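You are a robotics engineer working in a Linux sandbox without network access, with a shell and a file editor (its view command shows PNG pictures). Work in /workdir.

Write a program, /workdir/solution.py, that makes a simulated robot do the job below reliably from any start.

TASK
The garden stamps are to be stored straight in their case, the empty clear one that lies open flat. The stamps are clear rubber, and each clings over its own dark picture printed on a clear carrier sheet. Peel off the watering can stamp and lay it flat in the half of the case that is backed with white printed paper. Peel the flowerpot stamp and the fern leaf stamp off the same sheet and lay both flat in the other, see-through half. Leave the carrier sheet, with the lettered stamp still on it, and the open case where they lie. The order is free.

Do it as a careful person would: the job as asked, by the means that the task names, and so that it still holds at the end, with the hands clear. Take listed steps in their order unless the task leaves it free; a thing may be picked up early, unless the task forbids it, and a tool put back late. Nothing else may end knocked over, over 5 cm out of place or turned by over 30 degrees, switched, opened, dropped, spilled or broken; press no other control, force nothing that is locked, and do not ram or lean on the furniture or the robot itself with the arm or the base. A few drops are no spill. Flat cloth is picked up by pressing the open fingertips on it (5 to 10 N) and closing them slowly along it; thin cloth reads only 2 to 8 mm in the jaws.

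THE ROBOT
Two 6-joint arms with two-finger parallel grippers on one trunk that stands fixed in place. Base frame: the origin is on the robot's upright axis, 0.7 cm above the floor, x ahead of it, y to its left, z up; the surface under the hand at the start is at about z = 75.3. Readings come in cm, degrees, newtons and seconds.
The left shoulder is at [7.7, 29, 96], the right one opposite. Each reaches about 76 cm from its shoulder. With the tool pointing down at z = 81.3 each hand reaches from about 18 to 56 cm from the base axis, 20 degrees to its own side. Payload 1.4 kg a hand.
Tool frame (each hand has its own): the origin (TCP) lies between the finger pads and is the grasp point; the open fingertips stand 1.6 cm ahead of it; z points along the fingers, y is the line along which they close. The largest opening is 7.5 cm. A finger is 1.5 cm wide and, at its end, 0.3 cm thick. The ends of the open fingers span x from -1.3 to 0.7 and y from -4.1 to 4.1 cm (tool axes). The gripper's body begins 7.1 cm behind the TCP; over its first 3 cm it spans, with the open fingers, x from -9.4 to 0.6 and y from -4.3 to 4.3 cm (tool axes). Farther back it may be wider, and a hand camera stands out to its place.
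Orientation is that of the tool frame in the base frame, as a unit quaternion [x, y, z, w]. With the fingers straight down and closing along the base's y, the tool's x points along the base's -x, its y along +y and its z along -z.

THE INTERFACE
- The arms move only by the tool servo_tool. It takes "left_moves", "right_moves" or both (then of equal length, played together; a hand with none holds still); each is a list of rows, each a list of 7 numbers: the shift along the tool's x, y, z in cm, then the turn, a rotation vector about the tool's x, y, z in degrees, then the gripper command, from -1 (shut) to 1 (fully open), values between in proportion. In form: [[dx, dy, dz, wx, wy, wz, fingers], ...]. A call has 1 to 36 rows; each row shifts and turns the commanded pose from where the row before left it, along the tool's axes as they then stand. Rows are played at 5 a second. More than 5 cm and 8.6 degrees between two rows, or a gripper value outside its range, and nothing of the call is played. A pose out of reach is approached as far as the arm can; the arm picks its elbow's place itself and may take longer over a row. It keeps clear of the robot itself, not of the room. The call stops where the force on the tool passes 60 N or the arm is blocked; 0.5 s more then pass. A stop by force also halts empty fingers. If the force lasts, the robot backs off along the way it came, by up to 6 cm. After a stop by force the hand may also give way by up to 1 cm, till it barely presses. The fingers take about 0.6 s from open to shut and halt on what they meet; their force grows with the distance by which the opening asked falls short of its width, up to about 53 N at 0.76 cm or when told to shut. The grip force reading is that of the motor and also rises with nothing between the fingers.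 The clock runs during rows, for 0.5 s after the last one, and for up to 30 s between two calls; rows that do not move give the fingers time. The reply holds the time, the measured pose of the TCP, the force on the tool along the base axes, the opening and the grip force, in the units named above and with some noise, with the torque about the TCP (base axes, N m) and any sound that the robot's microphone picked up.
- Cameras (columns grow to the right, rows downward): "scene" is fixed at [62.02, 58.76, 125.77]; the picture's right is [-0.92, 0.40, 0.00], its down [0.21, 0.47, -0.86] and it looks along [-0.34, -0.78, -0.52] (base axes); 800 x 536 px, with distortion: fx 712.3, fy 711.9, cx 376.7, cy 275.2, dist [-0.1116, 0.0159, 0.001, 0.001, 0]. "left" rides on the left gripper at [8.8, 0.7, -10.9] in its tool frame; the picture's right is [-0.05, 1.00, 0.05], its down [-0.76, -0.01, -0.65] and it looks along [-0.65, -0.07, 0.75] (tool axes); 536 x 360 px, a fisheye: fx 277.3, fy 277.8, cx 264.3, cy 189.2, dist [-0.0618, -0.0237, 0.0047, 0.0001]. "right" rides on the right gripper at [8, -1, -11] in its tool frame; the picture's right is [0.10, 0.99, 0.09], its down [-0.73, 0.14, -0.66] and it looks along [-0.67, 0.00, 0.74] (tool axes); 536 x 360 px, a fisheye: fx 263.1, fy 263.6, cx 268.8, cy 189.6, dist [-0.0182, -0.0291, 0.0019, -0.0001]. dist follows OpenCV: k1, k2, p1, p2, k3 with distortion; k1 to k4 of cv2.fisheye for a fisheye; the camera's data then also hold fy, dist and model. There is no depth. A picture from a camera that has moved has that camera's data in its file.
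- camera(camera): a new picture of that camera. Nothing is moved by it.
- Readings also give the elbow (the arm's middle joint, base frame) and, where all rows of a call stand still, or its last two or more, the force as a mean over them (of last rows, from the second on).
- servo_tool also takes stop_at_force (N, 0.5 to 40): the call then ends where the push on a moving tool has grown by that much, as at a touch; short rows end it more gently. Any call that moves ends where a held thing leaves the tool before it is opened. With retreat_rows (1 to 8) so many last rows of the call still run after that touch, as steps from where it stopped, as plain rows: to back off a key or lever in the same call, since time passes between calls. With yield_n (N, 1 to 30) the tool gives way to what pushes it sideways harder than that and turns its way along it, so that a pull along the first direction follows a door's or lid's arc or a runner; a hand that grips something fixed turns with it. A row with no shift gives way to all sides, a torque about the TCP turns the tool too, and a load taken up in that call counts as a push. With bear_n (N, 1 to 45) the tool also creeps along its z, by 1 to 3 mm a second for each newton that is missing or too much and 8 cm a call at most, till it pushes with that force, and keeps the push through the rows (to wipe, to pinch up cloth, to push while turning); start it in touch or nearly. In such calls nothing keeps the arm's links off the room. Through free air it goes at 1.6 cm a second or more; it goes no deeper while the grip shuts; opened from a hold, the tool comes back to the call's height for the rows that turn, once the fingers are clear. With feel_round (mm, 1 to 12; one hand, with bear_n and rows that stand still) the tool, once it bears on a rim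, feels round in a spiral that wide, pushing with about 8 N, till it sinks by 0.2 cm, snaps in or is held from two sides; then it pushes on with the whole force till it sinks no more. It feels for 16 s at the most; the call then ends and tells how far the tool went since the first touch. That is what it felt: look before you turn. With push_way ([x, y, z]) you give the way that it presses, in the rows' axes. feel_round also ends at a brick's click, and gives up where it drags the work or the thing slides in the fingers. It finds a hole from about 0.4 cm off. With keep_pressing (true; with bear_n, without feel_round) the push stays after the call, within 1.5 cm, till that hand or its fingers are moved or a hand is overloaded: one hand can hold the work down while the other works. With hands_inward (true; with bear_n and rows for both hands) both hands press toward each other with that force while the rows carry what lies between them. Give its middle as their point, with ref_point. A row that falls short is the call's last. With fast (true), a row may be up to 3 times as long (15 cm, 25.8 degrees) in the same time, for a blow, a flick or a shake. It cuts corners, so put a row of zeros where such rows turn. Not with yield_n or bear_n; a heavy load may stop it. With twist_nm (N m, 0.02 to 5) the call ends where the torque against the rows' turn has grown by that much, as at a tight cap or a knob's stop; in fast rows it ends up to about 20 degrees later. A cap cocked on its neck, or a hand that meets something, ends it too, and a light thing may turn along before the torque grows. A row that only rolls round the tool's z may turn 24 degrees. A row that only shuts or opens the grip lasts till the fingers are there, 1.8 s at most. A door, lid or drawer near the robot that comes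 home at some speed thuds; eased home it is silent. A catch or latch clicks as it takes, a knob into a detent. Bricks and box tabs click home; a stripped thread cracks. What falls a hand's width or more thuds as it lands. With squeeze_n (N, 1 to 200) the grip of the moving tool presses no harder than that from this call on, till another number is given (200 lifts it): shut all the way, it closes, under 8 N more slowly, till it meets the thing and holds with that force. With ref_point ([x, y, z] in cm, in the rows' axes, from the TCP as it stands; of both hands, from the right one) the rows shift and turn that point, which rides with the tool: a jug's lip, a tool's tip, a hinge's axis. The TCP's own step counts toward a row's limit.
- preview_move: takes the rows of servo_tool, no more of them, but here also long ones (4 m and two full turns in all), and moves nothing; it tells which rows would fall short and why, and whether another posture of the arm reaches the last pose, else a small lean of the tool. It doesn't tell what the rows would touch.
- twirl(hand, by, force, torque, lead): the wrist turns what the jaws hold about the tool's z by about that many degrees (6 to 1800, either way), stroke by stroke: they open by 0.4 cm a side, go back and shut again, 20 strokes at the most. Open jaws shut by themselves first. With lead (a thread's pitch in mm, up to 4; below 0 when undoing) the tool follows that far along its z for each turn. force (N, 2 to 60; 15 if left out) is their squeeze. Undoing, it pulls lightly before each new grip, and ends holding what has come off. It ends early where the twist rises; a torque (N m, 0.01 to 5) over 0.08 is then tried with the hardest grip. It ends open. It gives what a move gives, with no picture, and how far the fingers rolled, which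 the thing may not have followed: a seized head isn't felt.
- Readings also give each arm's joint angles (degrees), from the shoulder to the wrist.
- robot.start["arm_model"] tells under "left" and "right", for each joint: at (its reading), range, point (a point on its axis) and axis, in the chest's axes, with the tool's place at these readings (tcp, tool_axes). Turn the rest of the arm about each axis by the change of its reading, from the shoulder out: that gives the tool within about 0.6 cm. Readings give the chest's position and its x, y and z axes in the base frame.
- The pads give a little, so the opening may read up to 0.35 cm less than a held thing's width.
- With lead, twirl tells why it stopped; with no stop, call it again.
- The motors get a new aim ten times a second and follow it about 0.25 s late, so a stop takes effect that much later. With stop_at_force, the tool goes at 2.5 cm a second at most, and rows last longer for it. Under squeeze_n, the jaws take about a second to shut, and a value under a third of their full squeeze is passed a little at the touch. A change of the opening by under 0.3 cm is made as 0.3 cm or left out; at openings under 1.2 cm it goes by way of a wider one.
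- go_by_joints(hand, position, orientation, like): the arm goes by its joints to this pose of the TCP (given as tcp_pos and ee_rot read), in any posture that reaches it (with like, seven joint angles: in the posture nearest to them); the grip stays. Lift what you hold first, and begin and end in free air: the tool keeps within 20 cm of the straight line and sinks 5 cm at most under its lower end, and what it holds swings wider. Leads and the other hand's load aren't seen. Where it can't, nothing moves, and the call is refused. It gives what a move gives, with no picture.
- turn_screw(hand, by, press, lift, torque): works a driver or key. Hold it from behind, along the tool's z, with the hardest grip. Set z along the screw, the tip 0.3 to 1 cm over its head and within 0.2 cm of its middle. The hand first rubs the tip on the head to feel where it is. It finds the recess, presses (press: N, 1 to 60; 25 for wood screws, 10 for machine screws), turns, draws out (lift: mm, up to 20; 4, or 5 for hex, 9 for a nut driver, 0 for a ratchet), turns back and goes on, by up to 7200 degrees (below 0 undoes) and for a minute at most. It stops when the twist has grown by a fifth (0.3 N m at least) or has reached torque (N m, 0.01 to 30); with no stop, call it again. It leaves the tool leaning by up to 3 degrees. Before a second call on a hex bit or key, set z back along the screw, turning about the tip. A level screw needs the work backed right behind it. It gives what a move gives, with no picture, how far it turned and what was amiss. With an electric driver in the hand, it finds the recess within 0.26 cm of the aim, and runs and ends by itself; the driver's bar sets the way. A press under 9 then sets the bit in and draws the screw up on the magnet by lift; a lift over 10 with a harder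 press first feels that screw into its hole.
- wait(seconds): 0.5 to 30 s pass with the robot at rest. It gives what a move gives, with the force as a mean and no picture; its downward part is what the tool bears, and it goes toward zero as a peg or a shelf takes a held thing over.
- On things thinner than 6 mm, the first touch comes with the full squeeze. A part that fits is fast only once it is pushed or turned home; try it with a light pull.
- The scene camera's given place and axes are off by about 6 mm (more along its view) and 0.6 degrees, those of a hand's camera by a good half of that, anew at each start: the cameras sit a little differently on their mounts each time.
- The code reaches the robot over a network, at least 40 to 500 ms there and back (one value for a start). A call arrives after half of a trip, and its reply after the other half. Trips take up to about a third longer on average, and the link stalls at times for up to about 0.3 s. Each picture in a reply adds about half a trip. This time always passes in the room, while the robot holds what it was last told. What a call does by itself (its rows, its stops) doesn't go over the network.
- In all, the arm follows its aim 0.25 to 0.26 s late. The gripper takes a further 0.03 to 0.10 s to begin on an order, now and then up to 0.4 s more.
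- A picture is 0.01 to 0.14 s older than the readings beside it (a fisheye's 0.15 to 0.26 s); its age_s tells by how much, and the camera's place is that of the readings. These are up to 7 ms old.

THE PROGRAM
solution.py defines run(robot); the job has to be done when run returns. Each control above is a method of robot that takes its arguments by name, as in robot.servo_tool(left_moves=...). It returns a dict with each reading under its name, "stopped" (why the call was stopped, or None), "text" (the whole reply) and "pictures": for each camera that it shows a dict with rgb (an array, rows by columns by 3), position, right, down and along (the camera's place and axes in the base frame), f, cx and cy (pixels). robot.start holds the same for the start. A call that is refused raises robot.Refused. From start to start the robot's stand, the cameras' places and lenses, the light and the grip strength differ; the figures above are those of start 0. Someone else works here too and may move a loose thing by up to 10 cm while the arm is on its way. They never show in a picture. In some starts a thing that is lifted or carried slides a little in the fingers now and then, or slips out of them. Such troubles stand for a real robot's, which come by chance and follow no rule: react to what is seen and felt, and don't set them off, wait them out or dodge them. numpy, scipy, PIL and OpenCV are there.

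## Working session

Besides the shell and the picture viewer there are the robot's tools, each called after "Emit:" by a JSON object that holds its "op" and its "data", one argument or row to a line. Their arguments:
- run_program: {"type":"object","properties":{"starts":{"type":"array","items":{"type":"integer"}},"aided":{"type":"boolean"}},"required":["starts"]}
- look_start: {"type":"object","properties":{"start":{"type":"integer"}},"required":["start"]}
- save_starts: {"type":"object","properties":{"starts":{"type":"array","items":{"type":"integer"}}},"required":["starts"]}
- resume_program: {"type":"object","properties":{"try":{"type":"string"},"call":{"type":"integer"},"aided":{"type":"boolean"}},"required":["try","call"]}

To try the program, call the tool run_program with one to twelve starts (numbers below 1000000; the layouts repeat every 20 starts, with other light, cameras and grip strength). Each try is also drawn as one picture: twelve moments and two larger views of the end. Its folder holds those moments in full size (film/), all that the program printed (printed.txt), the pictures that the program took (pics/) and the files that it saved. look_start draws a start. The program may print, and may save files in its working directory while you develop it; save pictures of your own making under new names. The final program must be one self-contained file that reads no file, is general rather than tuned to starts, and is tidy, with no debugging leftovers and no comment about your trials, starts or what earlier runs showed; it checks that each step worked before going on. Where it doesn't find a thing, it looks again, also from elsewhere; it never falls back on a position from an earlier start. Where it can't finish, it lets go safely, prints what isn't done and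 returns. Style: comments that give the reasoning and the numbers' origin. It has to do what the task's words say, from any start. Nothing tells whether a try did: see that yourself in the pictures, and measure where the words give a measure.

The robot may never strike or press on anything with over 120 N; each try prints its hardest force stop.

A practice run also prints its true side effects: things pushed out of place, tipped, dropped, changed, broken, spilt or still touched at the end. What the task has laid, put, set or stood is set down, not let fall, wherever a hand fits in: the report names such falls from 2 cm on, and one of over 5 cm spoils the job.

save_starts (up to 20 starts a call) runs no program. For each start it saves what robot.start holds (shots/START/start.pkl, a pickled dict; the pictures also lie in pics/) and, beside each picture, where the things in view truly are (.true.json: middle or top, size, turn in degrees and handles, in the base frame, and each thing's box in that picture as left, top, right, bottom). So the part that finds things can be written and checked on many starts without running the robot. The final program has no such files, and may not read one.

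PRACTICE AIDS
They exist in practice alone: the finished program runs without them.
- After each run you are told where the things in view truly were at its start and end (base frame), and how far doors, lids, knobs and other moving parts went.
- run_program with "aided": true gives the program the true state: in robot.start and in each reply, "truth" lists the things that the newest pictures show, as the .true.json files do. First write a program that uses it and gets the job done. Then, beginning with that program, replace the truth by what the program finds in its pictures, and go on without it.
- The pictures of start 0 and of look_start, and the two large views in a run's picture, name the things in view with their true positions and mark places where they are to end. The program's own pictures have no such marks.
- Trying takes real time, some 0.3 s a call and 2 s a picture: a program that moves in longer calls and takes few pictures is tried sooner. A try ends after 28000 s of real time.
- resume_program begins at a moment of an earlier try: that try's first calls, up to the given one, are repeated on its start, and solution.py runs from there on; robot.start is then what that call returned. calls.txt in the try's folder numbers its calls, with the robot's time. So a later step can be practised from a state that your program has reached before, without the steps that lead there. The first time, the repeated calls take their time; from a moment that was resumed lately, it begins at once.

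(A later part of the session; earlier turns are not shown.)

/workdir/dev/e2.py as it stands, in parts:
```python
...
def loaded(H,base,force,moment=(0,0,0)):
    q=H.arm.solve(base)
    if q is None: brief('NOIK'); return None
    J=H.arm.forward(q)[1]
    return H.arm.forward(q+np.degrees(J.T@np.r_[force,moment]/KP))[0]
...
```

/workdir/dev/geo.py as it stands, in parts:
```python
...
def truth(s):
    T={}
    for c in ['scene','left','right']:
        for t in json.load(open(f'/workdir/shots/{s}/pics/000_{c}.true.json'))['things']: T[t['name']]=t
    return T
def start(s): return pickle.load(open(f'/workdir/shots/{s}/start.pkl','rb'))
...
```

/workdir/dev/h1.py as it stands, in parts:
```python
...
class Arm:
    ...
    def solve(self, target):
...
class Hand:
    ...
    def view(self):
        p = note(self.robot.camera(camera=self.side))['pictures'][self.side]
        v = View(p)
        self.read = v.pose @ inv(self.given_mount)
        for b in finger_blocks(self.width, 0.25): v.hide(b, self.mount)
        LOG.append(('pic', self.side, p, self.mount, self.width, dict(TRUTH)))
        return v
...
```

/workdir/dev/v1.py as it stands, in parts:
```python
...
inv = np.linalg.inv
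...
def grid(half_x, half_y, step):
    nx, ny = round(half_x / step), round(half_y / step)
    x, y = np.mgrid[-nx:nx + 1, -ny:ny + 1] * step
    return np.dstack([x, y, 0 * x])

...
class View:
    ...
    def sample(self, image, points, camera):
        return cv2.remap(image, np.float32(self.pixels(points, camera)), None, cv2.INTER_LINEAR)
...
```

```bash
cd /workdir && python3 - <<'E'
import pickle,numpy as np
np.set_printoptions(precision=1,suppress=True)
for s in (8,7,9):
    L=pickle.load(open(f'runs/016_start{s}/log.pkl','rb')); prev={}; n=0
    for e in L:
        if e[0]!='move': continue
        r=e[4]; side=e[1]; p=np.array(r[side+'_tcp_pos'])
        if side in prev and prev[side][1]=='down' and e[2]!='down' and np.linalg.norm((p-prev[side][0])[:2])>3 and n<1:
            n+=1; print(s,side,'from',prev[side][0],prev[side][2],'aim',e[3][:3,3]); print(r['text'][:900])
        prev[side]=(p,e[2],r[side+'_joint angles'])
E
```

```text
8 right from [46.1 -1.1 78.7] [40.6, 39.7, 0.0, 104.3, -0.3, 112.9, 34.5] aim [44.  -2.9 74. ]
t: 186.6
left_tcp_pos: [41.36, 8.8, 77.32]
left_ee_rot: [-0.022, 0.996, -0.007, 0.084]
left_force: [2.2, -0.9, 8.0]
left_moment: [-0.08, 0.04, 0.01]
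left_gripper_width: 0.0
left_grip_force: 0.2
left_joint angles: [29.4, 43.0, 0.0, 93.2, 35.1, 94.2, 31.6]
left_elbow: [23.39, 20.21, 115.3]
right_tcp_pos: [36.83, -19.38, 103.55]
right_ee_rot: [-0.068, 0.996, 0.027, 0.054]
right_force: [-6.1, -1.8, -6.5]
right_moment: [0.06, -0.29, -0.02]
right_gripper_width: 6.71
right_grip_force: 0.0
right_joint angles: [16.9, 17.1, 0.0, 71.4, 84.8, 88.4, 9.2]
right_elbow: [15.29, -27.21, 121.21]
right hand out of reach, approached as far as the arm can: row 24 (row 24: joint 4 at its end (1 is at the shoulder); short by 1.5 cm and 2.0 degrees)
right joints allow a turn about the tool's z of: [110.0, -130.0]
chest position: [-0.01, -0.01, 95.99]
chest axes: [[1.0, 0.0, 0.0001], [0.0, 1.0, 0.0], [-0.0001, 0
7 left from [47.6 -1.  79.2] [35.6, 63.9, 0.0, 49.0, 55.7, 95.2, 34.6] aim [45.6  0.5 74.1]
t: 55.7
left_tcp_pos: [42.74, 1.86, 78.95]
left_ee_rot: [-0.001, 0.993, -0.034, 0.111]
left_force: [9.1, -4.2, 2.7]
left_moment: [-0.02, -0.07, 0.03]
left_gripper_width: 0.0
left_grip_force: 0.2
left_joint angles: [35.8, 47.6, 0.0, 80.6, 39.2, 94.3, 35.5]
left_elbow: [23.39, 17.41, 113.81]
right_tcp_pos: [44.43, -15.88, 86.46]
right_ee_rot: [-0.027, 0.98, -0.014, 0.196]
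right_force: [3.9, 2.1, 0.6]
right_moment: [0.03, 0.05, -0.03]
right_gripper_width: 7.51
right_grip_force: 0.1
right_joint angles: [22.1, 24.5, 0.0, 101.6, 33.0, 99.2, 17.2]
right_elbow: [18.01, -25.11, 119.99]
left joints allow a turn about the tool's z of: [160.0, -80.0]
chest position: [0.0, -0.02, 96.02]
chest axes: [[1.0, 0.0, 0.0], [0.0, 1.0, 0.0], [0.0, 0.0, 1.0]]
9 right from [60.   3.5 77.4] [35.3, 71.3, 0.0, 46.5, 22.8, 109.6, 25.5] aim [57.5  1.8 71.2]
t: 72.1
left_tcp_pos: [55.88, 14.9, 77.14]
left_ee_rot: [-0.021, 0.994, -0.005, 0.107]
left_force: [-4.7, 0.4, 7.8]
left_moment: [-0.05, 0.12, -0.06]
left_gripper_width: 0.04
left_grip_force: 0.0
left_joint angles: [16.4, 67.6, 0.0, 46.4, 54.1, 93.1, 18.4]
left_elbow: [31.3, 22.58, 106.1]
right_tcp_pos: [56.33, -2.36, 77.09]
right_ee_rot: [-0.022, 0.924, 0.056, 0.377]
right_force: [2.7, 6.2, 6.1]
right_moment: [-0.19, -0.15, -0.12]
right_gripper_width: 6.7
right_grip_force: 0.1
right_joint angles: [31.4, 53.7, 0.0, 84.4, -0.9, 105.0, 22.8]
right_elbow: [25.9, -17.88, 111.6]
right joints allow a turn about the tool's z of: [90.0, -140.0]
chest position: [-0.04, 0.0, 96.01]
chest axes: [[1.0, 0.0, 0.0003], [0.0, 1.0, 0.0], [-0.0003, 0.0, 1.0]]
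```

```bash
cd /workdir && grep -n "" runs/016_start9/say.txt | sed -n 26,44p | cut -c1-150; echo; grep " l " runs/016_start7/say.txt | tail -6 | cut -c1-150; echo; sed -n 20,40p runs/016_start9/calls.txt | cut -c1-120
```

```text
26: 23 r  [ -3.42 -12.74   2.53][-1.2 40.3  1. ] e[-4.87 -8.7  -0.97] F[-3.5, -3.1, 1.0] g6.7,0.0  
27: 24 r SEE 0.92 [ -2.88 -12.77   3.56][-1.1 38.8  0.8] change [0.52 0.01 1.06] [-0.21  1.6   0.17]
28:UNREACHABLE
29: 25 r down [ 0.38 -7.68  2.93][-0.1 41.8  0.1] e[-4.56 -8.61 -1.03] F[1.9, 0.3, 1.6] g6.7,0.0  
30:UNREACHABLE
31: 26 r down [ 1.24 -5.69  2.2 ][-0.2 42.2 -0.1] e[-4.7  -8.6  -1.16] F[-7.0, -6.7, 1.5] g6.7,0.0  
32:UNREACHABLE
33: 27 r down [ 1.69 -4.9   1.57][-0.3 43.   0.2] e[-4.74 -8.59 -1.19] F[-7.0, -6.0, 1.0] g6.7,0.0  
34:UNREACHABLE
35: 28 r down [ 1.88 -4.54  0.78][-0.2 43.5  0.2] e[-4.77 -8.53 -1.37] F[-6.4, -5.5, 1.2] g6.7,0.0  
36:UNREACHABLE
37: 29 r down [ 2.08 -4.38  0.74][-0.3 44.   0.3] e[-4.67 -8.45 -1.02] F[-1.4, -0.7, 3.6] g6.7,0.0  
38:UNREACHABLE
39: 30 r down [ 2.11 -4.34  0.52][-0.1 44.1  0.4] e[-4.63 -8.4  -0.84] F[3.6, 1.7, 1.1] g6.7,0.1  
40:UNREACHABLE
41: 31 r down [ 1.91 -4.46 -0.11][-0.2 43.6 -0.2] e[-4.79 -8.5  -1.07] F[-9.4, -7.3, 1.9] g6.7,0.0  
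42:UNREACHABLE
43: 32 r down [ 1.98 -4.37 -0.12][-0.3 43.8 -0. ] e[-4.72 -8.39 -0.68] F[-6.1, -5.5, 2.2] g6.7,0.1  
44: 33 r  [-2.02 -9.89 -0.45][ 0.9 45.3  2.8] e[-0.47 -3.98  4.32] F[2.7, 6.2, 6.1] g6.7,0.1  

 20 l down [-3.3   7.94  0.58][-0.2 10.4 -0.1] e[-6.85  3.64  1.59] F[-2.3, 2.3, 0.4] g0.0,0.1  
 21 l down [-3.25  7.87  0.43][-0.  10.5 -0.2] e[-6.74  3.54  1.84] F[3.3, -1.0, 2.8] g0.0,0.0  
 22 l down [-3.26  7.88  0.4 ][-0.2 10.7 -0.2] e[-6.66  3.47  2.21] F[-0.8, 1.0, 2.8] g0.0,0.2  
 23 l down [-3.29  7.9   0.34][-0.2 10.8 -0.4] e[-6.6   3.41  2.56] F[-8.4, 8.0, 3.4] g0.0,0.0  
 24 l down [-3.27  7.88  0.33][-0.2 10.9 -0.4] e[-6.59  3.39  2.95] F[0.1, 0.4, 4.6] g0.0,0.0  
 25 l  [-8.13 10.66  0.1 ][ 0.2 11.2 -2.1] e[-3.09  1.28  3.2 ] F[9.1, -4.2, 2.7] g0.0,0.2  

20 35.0 s servo_tool
21 36.5 s servo_tool
22 39.1 s servo_tool
23 41.0 s servo_tool
24 41.2 s camera
25 49.1 s servo_tool
26 53.8 s servo_tool
27 56.4 s servo_tool
28 58.3 s servo_tool
29 59.7 s servo_tool
30 61.1 s servo_tool
31 62.6 s servo_tool
32 64.0 s servo_tool
33 72.1 s servo_tool
34 73.1 s servo_tool
35 74.1 s servo_tool
36 75.2 s servo_tool
37 76.2 s servo_tool
38 76.3 s camera
39 78.0 s servo_tool
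40 79.5 s servo_tool
```

```bash
cd /workdir && python3 - <<'E'
import pickle,numpy as np
np.set_printoptions(precision=1,suppress=True)
for s in (8,7,9):
    L=pickle.load(open(f'runs/016_start{s}/log.pkl','rb')); n=0
    for i,e in enumerate(L):
        if e[0]!='move': continue
        ex=[l for l in e[4]['text'].split('\n') if not l.startswith(('t:','left_','right_','chest')) and 'allow a turn' not in l]
        if ex and n<3: n+=1; print(s,i,e[1],e[3][:3,3],ex, e[4]['left_tcp_pos'],e[4]['right_tcp_pos'])
E
```

```text
8 20 right [47.  -1.1 79.9] ['right hand out of reach, approached as far as the arm can: row 3 (row 3: the arm would meet the other arm; short by 1.4 cm and 2.0 degrees)'] [41.37, 8.83, 77.32] [43.18, -2.85, 83.51]
8 47 right [79.1 16.7 68.9] ['right hand out of reach, approached as far as the arm can: row 4 (row 4: the arm would meet the other arm; short by 0.3 cm and 0.0 degrees)'] [41.37, 8.83, 77.32] [43.79, -2.56, 83.19]
8 62 right [90.3 18.9 65.9] ['right hand out of reach, approached as far as the arm can: row 10 (row 10: the arm would meet the other arm; short by 0.3 cm and 0.0 degrees)'] [41.38, 8.84, 77.31] [44.48, -1.62, 78.79]
7 1 left [48.  -8.1 88.7] ['left hand out of reach, approached as far as the arm can: row 9 (row 9: joint 4 at its end (1 is at the shoulder); short by 2.5 cm and 1.0 degrees)'] [42.63, -4.82, 92.24] [32.7, -27.78, 93.87]
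7 42 right [ 57.1 -10.4  83.6] ['stopped in row 3 (right hand): the held thing left the tool; the commanded pose is now the measured one'] [42.96, 1.9, 79.05] [54.72, -10.97, 82.66]
7 80 right [ 30.5 -15.8  78.5] ['stopped in row 7 (right hand): the held thing left the tool; the commanded pose is now the measured one'] [42.11, 1.78, 79.04] [37.14, -15.04, 81.37]
9 4 right [48.   7.  94.4] ['right hand out of reach, approached as far as the arm can: row 13 (row 13: joint 4 at its end (1 is at the shoulder); short by 2.0 cm and 1.0 degrees)'] [36.58, 24.45, 90.11] [44.41, -1.48, 95.81]
```

```bash
cd /workdir
ls runs/014_start0/pics runs/014_start0/film; cat runs/014_start0/brief.txt | cut -c1-100; python3 -c "
import pickle
s=pickle.load(open('shots/0/start.pkl','rb')); print(s['arm_model']['right']); print(s.keys()); print({k:v for k,v in s['pictures']['scene'].items() if k!='rgb'})"
```

```text
runs/014_start0/film:
00_0s.png
01_18s.png
02_35s.png
03_60s.png
04_78s.png
05_98s.png
06_116s.png
07_143s.png
08_173s.png
09_216s.png
10_257s.png
11_294s.png

runs/014_start0/pics:
000_left.json
000_left.png
000_right.json
000_right.png
000_scene.json
000_scene.png
004_left.json
004_left.png
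008_right.json
008_right.png
010_right.json
010_right.png
027_right.json
027_right.png
031_right.json
031_right.png
049_right.json
049_right.png
053_right.json
053_right.png
096_right.json
096_right.png
100_right.json
100_right.png
115_right.json
115_right.png
119_right.json
119_right.png
141_right.json
141_right.png
145_right.json
145_right.png
158_right.json
158_right.png
162_right.json
162_right.png
179_right.json
179_right.png
181_right.json
181_right.png
188_left.json
188_left.png
205_left.json
205_left.png
207_left.json
207_left.png
k 0
land [0.18 0.02]
== fern diag w3.7  close z0.15 a25,39,0 e3.4,1.9,4.4 F2,2,6 M-0.0,0.1,0.1 w3.7,0 st2.0,-4.3 t0 top0.
land [-0.14  0.08]
== fern outer w3.38  close z-0.08 a0,38,-0 e2.7,1.5,3.8 F1,0,5 M0.0,0.1,0.0 w3.38,0 st2.0,-4.4 t0 to
land [-0.12 -0.06]
== fern chisel w3.45  close z-0.18 a0,38,3 e5.2,3.1,6.4 F-0,-1,8 M0.0,-0.1,0.0 w3.45,4 st2.0,-4.3 t0
land [ 0.26 -0.01]
== fern cloth w2.81  close z0.15 a0,38,0 e4.1,2.2,5.4 F-3,-3,6 M0.0,-0.1,-0.1 w2.81,3 st2.0,-4.4 t0 
land [-0.27 -0.08]
== fern heavy w5.45 333333 5 z-0.57 a-0,38,-0 e7.5,4.0,9.0 F-6,-5,13 M0.1,-0.3,-0.1 w5.45,46 st2.1,-
land [-0.18  0.01]
== fern outerfar w3.36  close z-0.09 a0,37,-0 e2.7,1.5,4.1 F-3,-2,6 M0.0,-0.1,-0.0 w3.36,0 st2.1,-4.
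land [-0.15 -0.07]
== pot sq25 w3.01 334 2 z0.16 a-0,31,0 e0.0,0.0,0.0 F-0,1,0 M0.0,-0.0,-0.0 w2.07,2 st-2.1,-5.4 t5 to
LIFT z2.73 a-0,30,-1 e-0.4,-0.4,-1.4 F-5,-4,-2 M0.1,-0.1,-0.0 w2.07,3 st-2.6,-5.7 t6 top3.9 sh-0.1,-
CARRY 1 w2.07,2 st-19.7,-7.5 t21 top2.4 sh-0.1,-0.3
land [0.07 0.  ]
== can sq25 w3.33 352 2 z0.37 a1,35,-1 e0.0,0.0,0.0 F0,0,1 M-0.0,-0.1,0.0 w2.3,2 st0.6,4.8 t12 top2.
LIFT z2.86 a1,33,-0 e-0.7,0.3,-1.5 F4,-1,-4 M-0.1,-0.0,-0.0 w2.35,2 st-0.3,5.1 t31 top4.7 sh0.1,0.1
CARRY -0.0 w2.35,1 st-17.6,6.8 t29 top3.5 sh0.1,0.1
{'at': [26.52, 29.75, 0.0, 81.14, 68.75, 89.69, 26.45], 'range': [[-148.0, 173.0], [-88.0, 118.0], [0.0, 0.0], [2.0, 175.0], [-88.0, 88.0], [2.0, 178.0], [-118.0, 118.0]], 'point': [[6.0, -30.0, -4.09], [7.79, -29.1, 0.0], [7.79, -29.1, 0.0], [19.51, -23.25, 22.92], [41.91, -12.08, 19.79], [45.48, -10.29, 12.41], [41.96, -12.03, 8.86]], 'axis': [[0.0, 0.0, 1.0], [-0.4466, 0.8948, 0.0], [0.0, 0.0, 0.0], [-0.4466, 0.8948, 0.0], [-0.4466, 0.8948, 0.0], [-0.8947, -0.4465, -0.0064], [0.0033, 0.0077, -1.0]], 'slides': [False, False, False, False, False, False, False], 'tcp': [37.6, -11.94, -4.25], 'tool_axes': [[-1.0, -0.0014, -0.0033], [-0.0014, 1.0, 0.0077], [0.0033, 0.0077, -1.0]]}
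dict_keys(['stopped', 'text', 't', 'left_tcp_pos', 'left_ee_rot', 'left_force', 'left_moment', 'left_gripper_width', 'left_grip_force', 'left_joint angles', 'left_elbow', 'right_tcp_pos', 'right_ee_rot', 'right_force', 'right_moment', 'right_gripper_width', 'right_grip_force', 'right_joint angles', 'right_elbow', 'chest position', 'chest axes', 'pictures', 'arm_model'])
{'position': array([ 62.02,  58.76, 125.77]), 'right': array([-0.9162,  0.4007,  0.    ]), 'down': array([ 0.2073,  0.4739, -0.8558]), 'along': array([-0.3429, -0.7841, -0.5172]), 'f': 712.3, 'cx': 376.7, 'cy': 275.2, 'fy': 711.9, 'dist': array([-0.1116,  0.0159,  0.001 ,  0.001 ,  0.    ]), 'model': 'radial', 'age_s': 0.101}
```

```bash
cd /workdir && cat > dev/t8.py <<'E'
import sys; sys.path.insert(0,'dev')
import geo
from v1 import *
ims=[]
for s in range(20):
    v=View(geo.start(s)['pictures']['scene']); T=geo.truth(s); sh=T[geo.SH]
    g=grid(17,19,.16)+[sh['centre'][0]-13,sh['centre'][1],76]
    top=v.sample(v.rgb,g,v.pose)
    ims.append(np.clip((top/np.percentile(top,99))**.6*255,0,255)[::-1,::-1,::-1])
cv2.imwrite('dev/m.png',np.vstack([np.hstack(ims[i:i+5]) for i in range(0,20,5)]))
E
python3 dev/t8.py
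```

```text
[ WARN:0@1.678] global loadsave.cpp:1063 imwrite_ Unsupported depth image for selected encoder is fallbacked to CV_8U.
```

View /workdir/dev/m.png

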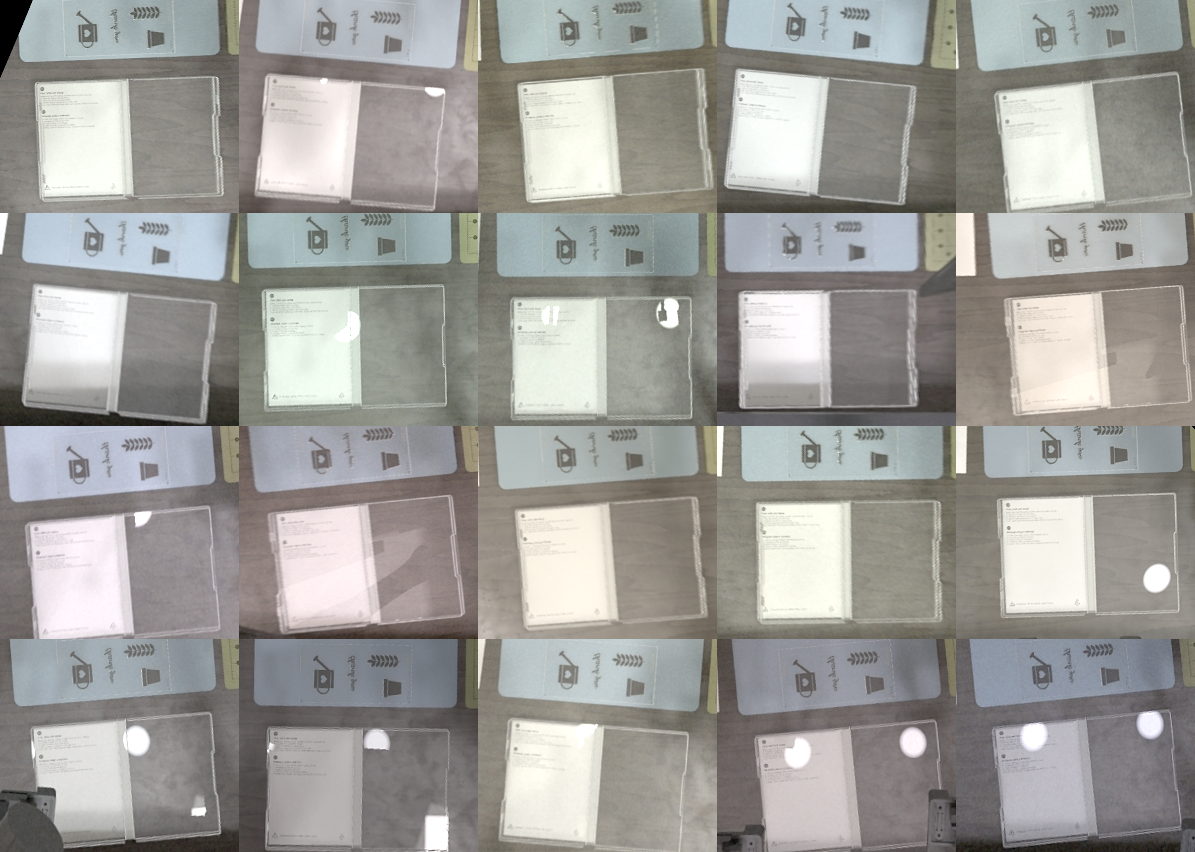

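```bash
cd /workdir && mkdir -p src && cat > src/a_geometry.py <<'E'
import cv2
import numpy as np
from numpy.linalg import inv, norm
from scipy.optimize import least_squares, lsq_linear
from scipy.spatial.transform import Rotation


class Trouble(Exception):
    """The job can't go on; the text says why."""


# ------------------------------------------------------------------------------ geometry

def turn(vector):
    return Rotation.from_rotvec(vector, degrees=True).as_matrix()


def turn_vector(matrix):
    return Rotation.from_matrix(matrix).as_rotvec(degrees=True)


def pose(position=(0, 0, 0), rotation=np.eye(3)):
    result = np.eye(4)
    result[:3, :3], result[:3, 3] = rotation, position
    return result


def level(position, yaw):
    return pose(position, turn([0, 0, yaw]))


def yaw_of(frame):
    return np.degrees(np.arctan2(-frame[0, 1], frame[1, 1]))


def raised(frame, height):
    return pose([0, 0, height]) @ frame


def apply(frame, points):
    return np.asarray(points) @ frame[:3, :3].T + frame[:3, 3]


def grid(half_x, half_y, step):
    """Points of the plane z = 0 round the origin; rows run along x, columns along y."""
    rows, columns = round(half_x / step), round(half_y / step)
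    x, y = np.mgrid[-rows:rows + 1, -columns:columns + 1] * step
    return np.dstack([x, y, 0 * x])


def blur(image, sigma):
    return cv2.GaussianBlur(np.float32(image), (0, 0), sigma)


E
cat > src/b_things.py <<'E'
# ------------------------------------------------------------------- what the things look like
# Shapes are distance functions, negative inside. Their measures are those of the printed
# pictures, the sheet and the case in rectified top views.

def box(x, y, half_x, half_y):
    return np.maximum(abs(x) - half_x, abs(y) - half_y)


def oval(x, y, long, short, degrees):
    c, s = np.cos(np.radians(degrees)), np.sin(np.radians(degrees))
    return (np.hypot((x * c + y * s) / long, (y * c - x * s) / short) - 1) * short


def stroke(x, y, x0, y0, x1, y1, radius):
    dx, dy = x1 - x0, y1 - y0
    t = np.clip(((x - x0) * dx + (y - y0) * dy) / (dx * dx + dy * dy), 0, 1)
    return np.hypot(x - x0 - t * dx, y - y0 - t * dy) - radius


def pot_print(x, y):
    return np.minimum(box(x, y + 0.32, 1.12 + 0.17 * y, 1.03), box(x, y - 1.09, 1.44, 0.29))


def fern_print(x, y):
    leaves = [oval(abs(x) - 0.49, y + 1.83 - 0.7 * i, 0.525, 0.245, 35) for i in range(6)]
    return np.min(leaves + [oval(x, y - 2.1, 0.53, 0.25, 90)], axis=0)


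def can_outline(x, y):
    handle = np.maximum(abs(np.hypot(x + 1.4, y - 0.1) - 0.885) - 0.107, x + 1.44)
    spout, rose = stroke(x, y, 1.18, -0.92, 3.25, 1.36, 0.19), oval(x - 3.25, y - 1.36, 0.52, 0.22, -41)
    return np.min([box(x, y, 1.44, 1.53), handle, spout, rose], axis=0)


def can_print(x, y):
    heart = oval(abs(x) - 0.12, y - 0.03, 0.58, 0.36, 44)
    hoops = np.minimum(box(x, y + 1.06, 1.44, 0.04), box(x, y - 0.99, 1.44, 0.04))
    return np.max([can_outline(x, y), -heart, -hoops], axis=0)


PRINTS = {'pot': (pot_print, (-2.2, -5.83)), 'fern': (fern_print, (2.05, -4.43)), 'can': (can_print, (-0.9, 5.0))}
SHEET_HALF = (4.6, 8.8)
PIXEL = 0.025  # cm per pixel of the sheet's drawing, finer than any camera sees it
EDGE_ZONE = len(PRINTS) + 1


def draw_sheet():
    """The sheet's log brightness, the zone round each print and its edge, and what is drawn at all."""
    x, y, _ = np.moveaxis(grid(6.5, 10.5, PIXEL), -1, 0)
    prints = [shape(x - place[0], y - place[1]) < 0 for shape, place in PRINTS.values()]
    edge = box(x, y, *SHEET_HALF)
    shade = -0.85 * sum(prints) + 0.25 * (abs(edge) < 0.05)
    zone = np.uint8(EDGE_ZONE * (abs(edge) < 0.3))
    for number, inked in enumerate(prints, 1):
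        zone[cv2.dilate(np.uint8(inked), np.ones((49, 49))) > 0] = number
    lettering = box(x, y - 0.6, 3.1, 1.1)
    return blur(shade, 1.5), zone, np.uint8((edge < 0.3) & (lettering > 0))


SHADE, ZONE, DRAWN = draw_sheet()
SOFT_SHADE = blur(SHADE, 10)


def look_up(drawing, points, how=cv2.INTER_NEAREST):
    at = points[..., 1::-1] / PIXEL + np.array(drawing.shape[::-1]) // 2
    return cv2.remap(drawing, np.float32(at), None, how)


# The case's frame: origin midway between the trays, x along the spine, y toward the white half.
CASE_HALF = (9.35, 14.0)
TRAY_HALF = (9.1, 6.2)
TRAY_OFFSET = 7.45


E
cat > src/c_vision.py <<'E'
# ------------------------------------------------------------------------------ seeing

class View:
    """A picture with its lens. `camera` is always the camera's pose in the frame of the points."""

    def __init__(self, picture):
        self.grey = np.float32(picture['rgb']).mean(axis=2)
        self.log = np.log(self.grey + 4)  # contrasts in this don't depend on the light
        axes = np.array([picture['right'], picture['down'], picture['along']]).T
        self.pose = pose(picture['position'], Rotation.from_matrix(axes).as_matrix())
        self.fisheye = picture['model'] == 'fisheye'
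        self.dist = np.float64(picture['dist'])
        self.focal = np.array([picture['f'], picture['fy']])
        self.centre = np.array([picture['cx'], picture['cy']])
        rows, columns = self.grey.shape
        self.offsets = np.dstack(np.meshgrid(np.arange(columns), np.arange(rows))) - self.centre
        # `free` marks the usable pixels; a fisheye's corners are black.
        self.free = np.uint8(norm(self.offsets, axis=2) < (columns / 2 - 15 if self.fisheye else np.inf))

    def pixels(self, points, camera):
        x, y, z = np.moveaxis(apply(inv(camera), points), -1, 0)
        k, r = self.dist, np.hypot(x, y) + 1e-9
        # The lens polynomials fold back far outside the picture, so the angle is capped out there.
        angle = np.minimum(np.arctan2(r, z), 1.3 if self.fisheye else 0.9)
        if self.fisheye:
            s = angle * np.polyval([*k[::-1], 1], angle ** 2) / r
            u, v = x * s, y * s
        else:
            x, y, r2 = x * np.tan(angle) / r, y * np.tan(angle) / r, np.tan(angle) ** 2
            s = np.polyval([k[4], k[1], k[0], 1], r2)
            u = x * s + 2 * k[2] * x * y + k[3] * (r2 + 2 * x * x)
            v = y * s + 2 * k[3] * x * y + k[2] * (r2 + 2 * y * y)
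        return np.stack([u, v], axis=-1) * self.focal + self.centre

    def rays(self, window):
        spots = self.offsets[window] / self.focal
        undistort = cv2.fisheye.undistortPoints if self.fisheye else cv2.undistortPoints
        flat = undistort(spots.reshape(-1, 1, 2), np.eye(3), self.dist).reshape(spots.shape)
        return np.dstack([flat, np.ones(flat.shape[:2])])

    def top_view(self, points, camera, sigma=1.0):
        """Log brightness at a grid of points, and which of them the picture shows."""
        at = np.float32(self.pixels(points, camera))
        shown = cv2.remap(np.float32(self.free), at, None, cv2.INTER_LINEAR) > 0.99
        return cv2.remap(blur(self.log, sigma), at, None, cv2.INTER_LINEAR, borderMode=cv2.BORDER_REPLICATE), shown

    def hide(self, corners, camera):
        """Marks a convex block as in the way. Its edges bend in a fisheye, hence the midpoints."""
        corners = np.asarray(corners)
        points = (corners[:, None] + corners[None]).reshape(-1, 3) / 2
        cv2.fillConvexPoly(self.free, cv2.convexHull(np.int32(self.pixels(points, camera))), 0)


def correlate(image, shown, pattern, window, grain):
    """Normalised correlation of `pattern`, within `window`, with the shown part of `image`.

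    `grain` is a contrast too faint to count, which keeps plain surfaces from matching. What is
    hidden lowers the score, so a sliver at the picture's border can't win.
    """
    def total(values, weights):
        return cv2.filter2D(np.float32(values * shown), -1, np.float32(weights * window), borderType=cv2.BORDER_CONSTANT)

    pattern = pattern - pattern[window].mean()
    count, first = total(1, 1) + 1, total(image, 1)
    spread = np.maximum(total(image ** 2, 1) - first ** 2 / count, 0) + grain ** 2 * window.sum()
    return (total(image, pattern) - first * total(1, pattern) / count) / np.sqrt(spread) / norm(pattern[window])


def best_places(score, places, around, yaws):
    """The best of `places` for each yaw, best first. `score` maps the turned grid `around` to a score map."""
    found = []
    for yaw in yaws:
        scores = score(around @ turn([0, 0, yaw]))
        best = np.unravel_index(scores.argmax(), scores.shape)
        found.append((float(scores[best]), level(places[best], yaw)))
    return sorted(found, key=lambda item: -item[0])


def search_sheet(view, camera, reach, yaws):
    """Rough poses of the sheet within `reach` of the origin, from its pattern of small dark patches."""
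    places = grid(reach + 8, reach + 8, 0.25)
    top, shown = view.top_view(places, camera)
    dark = blur(np.maximum(-cv2.morphologyEx(top, cv2.MORPH_BLACKHAT, np.ones((15, 15))), -0.9) * shown, 1)

    def score(points):
        window = (box(points[..., 0], points[..., 1], 4.4, 8.2) < 0) & (look_up(DRAWN, points) > 0)
        return correlate(dark, shown, look_up(SOFT_SHADE, points), window, 0.055)

    return best_places(score, places, grid(9, 9, 0.25), yaws)


def fit_sheet(view, camera, tilt_known=False):
    """Refines the camera's pose in the sheet's frame till the drawn sheet covers the seen one.

    Returns the correlation of the prints and the pose. It is a Gauss-Newton fit on band-passed
    pictures, coarse to fine; each zone gets its own contrast, as a stamp pales its print.
    """
    first, match = camera, 0.0
    tilt_weight = 100 if tilt_known else 0.05
    prior = np.diag([0.1, 0.1, 0.1, tilt_weight, tilt_weight, 0.01])  # 1 / (expected error)^2
    for sigma in (6, 3, 1.2) if view.fisheye else (3, 1.2):
        fine = sigma < 2
        outline = np.maximum(view.pixels(grid(5.5, 9.9, 1.1).reshape(-1, 3), camera), 0).astype(int)
        (u0, v0), (u1, v1) = outline.min(axis=0), outline.max(axis=0)
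        window = np.s_[v0:v1, u0:u1]
        if min(view.log[window].shape) < 12:
            return 0.0, camera
        rays = view.rays(window)
        for _ in range(8):
            turned = rays @ camera[:3, :3].T
            hits = camera[:3, 3] + turned * camera[2, 3] / np.maximum(-turned[..., 2:], 0.02)
            valid = look_up(DRAWN, hits) * view.free[window]
            zone = look_up(ZONE, hits) * valid
            use = (zone > 0) & ((zone != EDGE_ZONE) | fine)
            if use.sum() < 300:
                return 0.0, camera
            near, wide = blur(valid, sigma) + 1e-4, blur(valid, 3 * sigma) + 1e-4
            seen, drawn = (blur(image * valid, sigma) / near - blur(image * valid, 3 * sigma) / wide
                           for image in (view.log[window], blur(look_up(SHADE, hits, cv2.INTER_LINEAR), 0.7)))
            slope = np.stack(np.gradient(drawn)[::-1], axis=-1)[use]
            seen, drawn, zone, hits = seen[use], drawn[use], zone[use], hits[use]
            contrast = np.clip(np.bincount(zone, seen * drawn) / (np.bincount(zone, drawn ** 2) + 1e-6), 0.3, 2)[zone]
            drawn, slope = drawn * contrast, slope * contrast[:, None]
            prints = zone != EDGE_ZONE
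            match = float(seen[prints] @ drawn[prints] / (norm(seen[prints]) * norm(drawn[prints]) + 1e-9))

            here = view.pixels(hits, camera)
            jacobian = np.stack([((here - view.pixels(hits, pose(d[:3], turn(d[3:])) @ camera)) * slope).sum(axis=1)
                                 for d in 0.01 * np.eye(6)], axis=1) / 0.01
            misfit = seen - drawn
            # Outliers (glints, shadows) count less, and pixels blurred together count as one.
            weight = 1 / (1 + (misfit / (0.04 if fine else 0.1)) ** 2)
            weight /= 4 * np.pi * sigma ** 2 * max(np.mean(misfit ** 2), 0.02 ** 2)
            moved = camera @ inv(first)
            step = np.linalg.solve(jacobian.T @ (jacobian * weight[:, None]) + prior,
                                   jacobian.T @ (weight * misfit) - prior @ np.r_[moved[:3, 3], turn_vector(moved[:3, :3])])
            camera = pose(step[:3], turn(step[3:])) @ camera
            if abs(step * [5, 5, 5, 1, 1, 1]).max() < 0.02 * sigma ** 2:
                break
    return match, camera


def search_case(view, camera, reach, yaws):
    """Score and pose of the case: white paper beside a bare half with a thin bright rim.

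    Both have to match, since loose white card looks like the paper but has no rim next to it.
    """
    places = grid(reach + 15, reach + 15, 0.3)
    top, shown = view.top_view(places, camera)
    lines = blur(np.minimum(cv2.morphologyEx(top, cv2.MORPH_TOPHAT, np.ones((5, 5))), 0.3), 1)

    def score(points):
        x, y = points[..., 0], points[..., 1]
        rim = box(x, y, *CASE_HALF)
        paper_match = correlate(top - top.mean(), shown, 1.0 * ((rim < 0) & (y > -0.5)), rim < 2, 0.1)
        rim_match = correlate(lines, shown, np.exp(-(rim / 0.5) ** 2), (rim < 2) & (y < -2), 0.01)
        return np.sqrt(np.maximum(paper_match, 0) * np.maximum(rim_match, 0))

    return best_places(score, places, grid(19.5, 19.5, 0.3), yaws)[0]


E
cat > dev/t9.py <<'E'
import sys,time; sys.path.insert(0,'dev')
import geo
exec(''.join(open(f'src/{f}.py').read() for f in ('a_geometry','b_things','c_vision')))
for s in map(int,sys.argv[1:]):
    v=View(geo.start(s)['pictures']['scene']); T=geo.truth(s); sh=T[geo.SH]; t=time.time()
    D=pose([45,0,76])
    c=search_sheet(v,inv(D)@v.pose,30,range(0,360,8)); t1=time.time()
    m,cam=fit_sheet(v,inv(D@c[0][1])@v.pose,True); S=v.pose@inv(cam); t2=time.time()
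    other=[x for x in c if norm(x[1][:3,3]-c[0][1][:3,3])>3][0]
    m2=fit_sheet(v,inv(D@other[1])@v.pose,True)[0]
    D=pose([45,0,S[2,3]+.2]); t3=time.time()
    k,C=search_case(v,inv(D)@v.pose,30,range(0,360,6)); C=D@C
    k2,d=search_case(v,inv(C)@v.pose,3,range(-4,5)); C=C@d; t4=time.time()
    tc=(np.array(T['garden stamp case cover tray']['top'])+T['garden stamp case base tray']['top'])/2
    v.hide(apply(C,grid(10,15,5).reshape(-1,3)),v.pose)
    k3=search_case(v,inv(D)@v.pose,30,range(0,360,6))[0]
    print(s,f'{c[0][0]:.2f}/{other[0]:.2f} fit {m:.2f}/{m2:.2f}',S[:3,3]-sh['centre'],round(yaw_of(S)-sh['yaw'],1),f'| {k:.2f} {k2:.2f}/{k3:.2f}',(C[:3,3]-tc-S[:3,3]+sh['centre'])[:2],round(yaw_of(C)-sh['yaw'],1),f'{t1-t:.1f} {t2-t1:.1f} {t4-t3:.1f}')
E
python3 dev/t9.py $(seq 0 19); python3 -c "
import sys; sys.path.insert(0,'dev')
from geo import *
print([start(s)['pictures']['scene']['position'].round().astype(int).tolist() for s in range(20)])
print([[np.round(start(s)[h+'_tcp_pos']).astype(int).tolist() for h in ('left','right')] for s in range(20)])"
```

```text
0 0.93/0.54 fit 0.96/0.08 [-0.22 -0.13  0.27] -0.8 | 0.81 0.85/0.42 [-0.03 -0.02] -1.0 0.7 0.0 2.3
1 0.90/0.59 fit 0.99/0.34 [-0.43  0.07 -0.73] 0.9 | 0.82 0.82/0.46 [ 0.08 -0.17] 0.0 0.7 0.0 2.2
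2 0.87/0.62 fit 0.95/0.31 [ 0.25 -0.01  0.39] -0.5 | 0.82 0.84/0.40 [-0.15 -0.14] 0.0 0.6 0.0 2.2
3 0.93/0.62 fit 0.99/0.37 [ 0.17  1.08 -0.32] 0.3 | 0.86 0.86/0.47 [0.13 0.17] -1.0 0.8 0.0 2.4
4 0.91/0.50 fit 0.98/0.47 [ 0.49 -0.62  0.8 ] 0.2 | 0.90 0.90/0.36 [ 0.01 -0.18] 0.0 0.7 0.0 2.3
5 0.92/0.61 fit 0.99/0.20 [ 0.19 -0.45  0.7 ] -0.5 | 0.81 0.81/0.43 [0.21 0.05] -1.0 0.7 0.0 2.3
6 0.94/0.57 fit 0.98/0.33 [1.14 1.18 0.22] 0.3 | 0.86 0.88/0.44 [0.16 0.27] 0.0 0.7 0.0 2.4
7 0.94/0.56 fit 0.98/0.48 [-0.66 -0.11 -0.71] 0.2 | 0.68 0.68/0.40 [ 0.01 -0.14] -0.0 0.6 0.0 2.1
8 0.91/0.59 fit 0.95/0.34 [ 0.62 -0.47 -2.02] -0.8 | 0.83 0.83/0.43 [-0.12  0.12] -1.0 0.6 0.0 2.1
9 0.88/0.54 fit 0.97/0.23 [-0.17 -0.78 -0.53] 0.3 | 0.79 0.81/0.53 [-0.18 -0.07] 1.0 0.6 0.0 2.1
10 0.90/0.54 fit 0.98/0.32 [-0.47  0.74  0.83] 0.1 | 0.84 0.85/0.40 [-0.08  0.11] 1.0 0.6 0.0 2.1
11 0.90/0.53 fit 0.96/0.07 [ 0.22  0.13 -0.42] -0.2 | 0.78 0.79/0.51 [ 0.03 -0.03] -1.0 0.7 0.0 2.1
12 0.88/0.58 fit 0.99/0.27 [0.23 0.1  0.01] 0.3 | 0.86 0.88/0.40 [-0.08 -0.17] 0.0 0.6 0.0 2.1
13 0.95/0.57 fit 0.98/0.12 [ 0.69 -0.68 -0.11] 0.8 | 0.85 0.85/0.38 [-0.24  0.03] 1.0 0.6 0.0 2.1
14 0.93/0.55 fit 0.98/0.34 [ 1.28 -0.84  0.14] -0.2 | 0.82 0.84/0.43 [-0.18  0.09] 0.0 0.6 0.0 2.1
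15 0.86/0.53 fit 0.98/0.31 [0.08 1.   0.62] 0.7 | 0.65 0.68/0.48 [-0.08  0.05] 1.0 0.6 0.0 2.1
16 0.95/0.55 fit 0.98/0.36 [-1.09  0.46  0.18] -0.8 | 0.61 0.61/0.43 [-0.21 -0.01] -0.0 0.6 0.0 2.2
17 0.88/0.56 fit 0.98/0.18 [-0.96 -0.53  0.9 ] -0.6 | 0.85 0.85/0.46 [-0.09  0.03] -1.0 0.6 0.0 2.2
18 0.89/0.61 fit 0.98/0.36 [-1.03 -0.15  0.2 ] -0.7 | 0.71 0.75/0.47 [0.03 0.18] -2.0 0.6 0.0 2.1
19 0.91/0.54 fit 0.98/0.30 [-0.19  0.4  -0.9 ] -0.4 | 0.66 0.66/0.40 [ 0.29 -0.02] -1.0 0.6 0.0 2.1
[[62, 59, 126], [79, -11, 142], [47, 64, 125], [58, 64, 151], [90, -6, 145], [74, 47, 145], [82, -24, 147], [78, -17, 147], [20, 87, 146], [55, -53, 131], [87, -14, 142], [52, -58, 131], [72, 61, 147], [72, 63, 136], [67, -35, 144], [74, 1, 147], [85, 7, 147], [88, -18, 144], [76, -8, 147], [79, -9, 149]]
[[[31, 13, 100], [38, -12, 92]], [[31, 13, 99], [31, -13, 96]], [[31, 12, 96], [30, -14, 96]], [[36, 48, 92], [35, -18, 94]], [[30, 15, 100], [31, -12, 95]], [[29, 43, 97], [35, -18, 92]], [[33, 6, 93], [34, -19, 97]], [[27, 5, 96], [28, -19, 102]], [[30, 14, 100], [37, -20, 96]], [[29, 17, 102], [31, -12, 96]], [[29, 16, 100], [36, -15, 93]], [[32, 10, 93], [31, -12, 99]], [[36, 49, 92], [33, -22, 100]], [[28, 44, 98], [33, -22, 93]], [[36, 16, 95], [31, -13, 98]], [[32, 10, 92], [40, -25, 92]], [[36, 17, 95], [31, -11, 98]], [[26, 9, 101], [35, -18, 92]], [[32, 10, 93], [36, -20, 93]], [[28, 44, 100], [33, -22, 96]]]
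```

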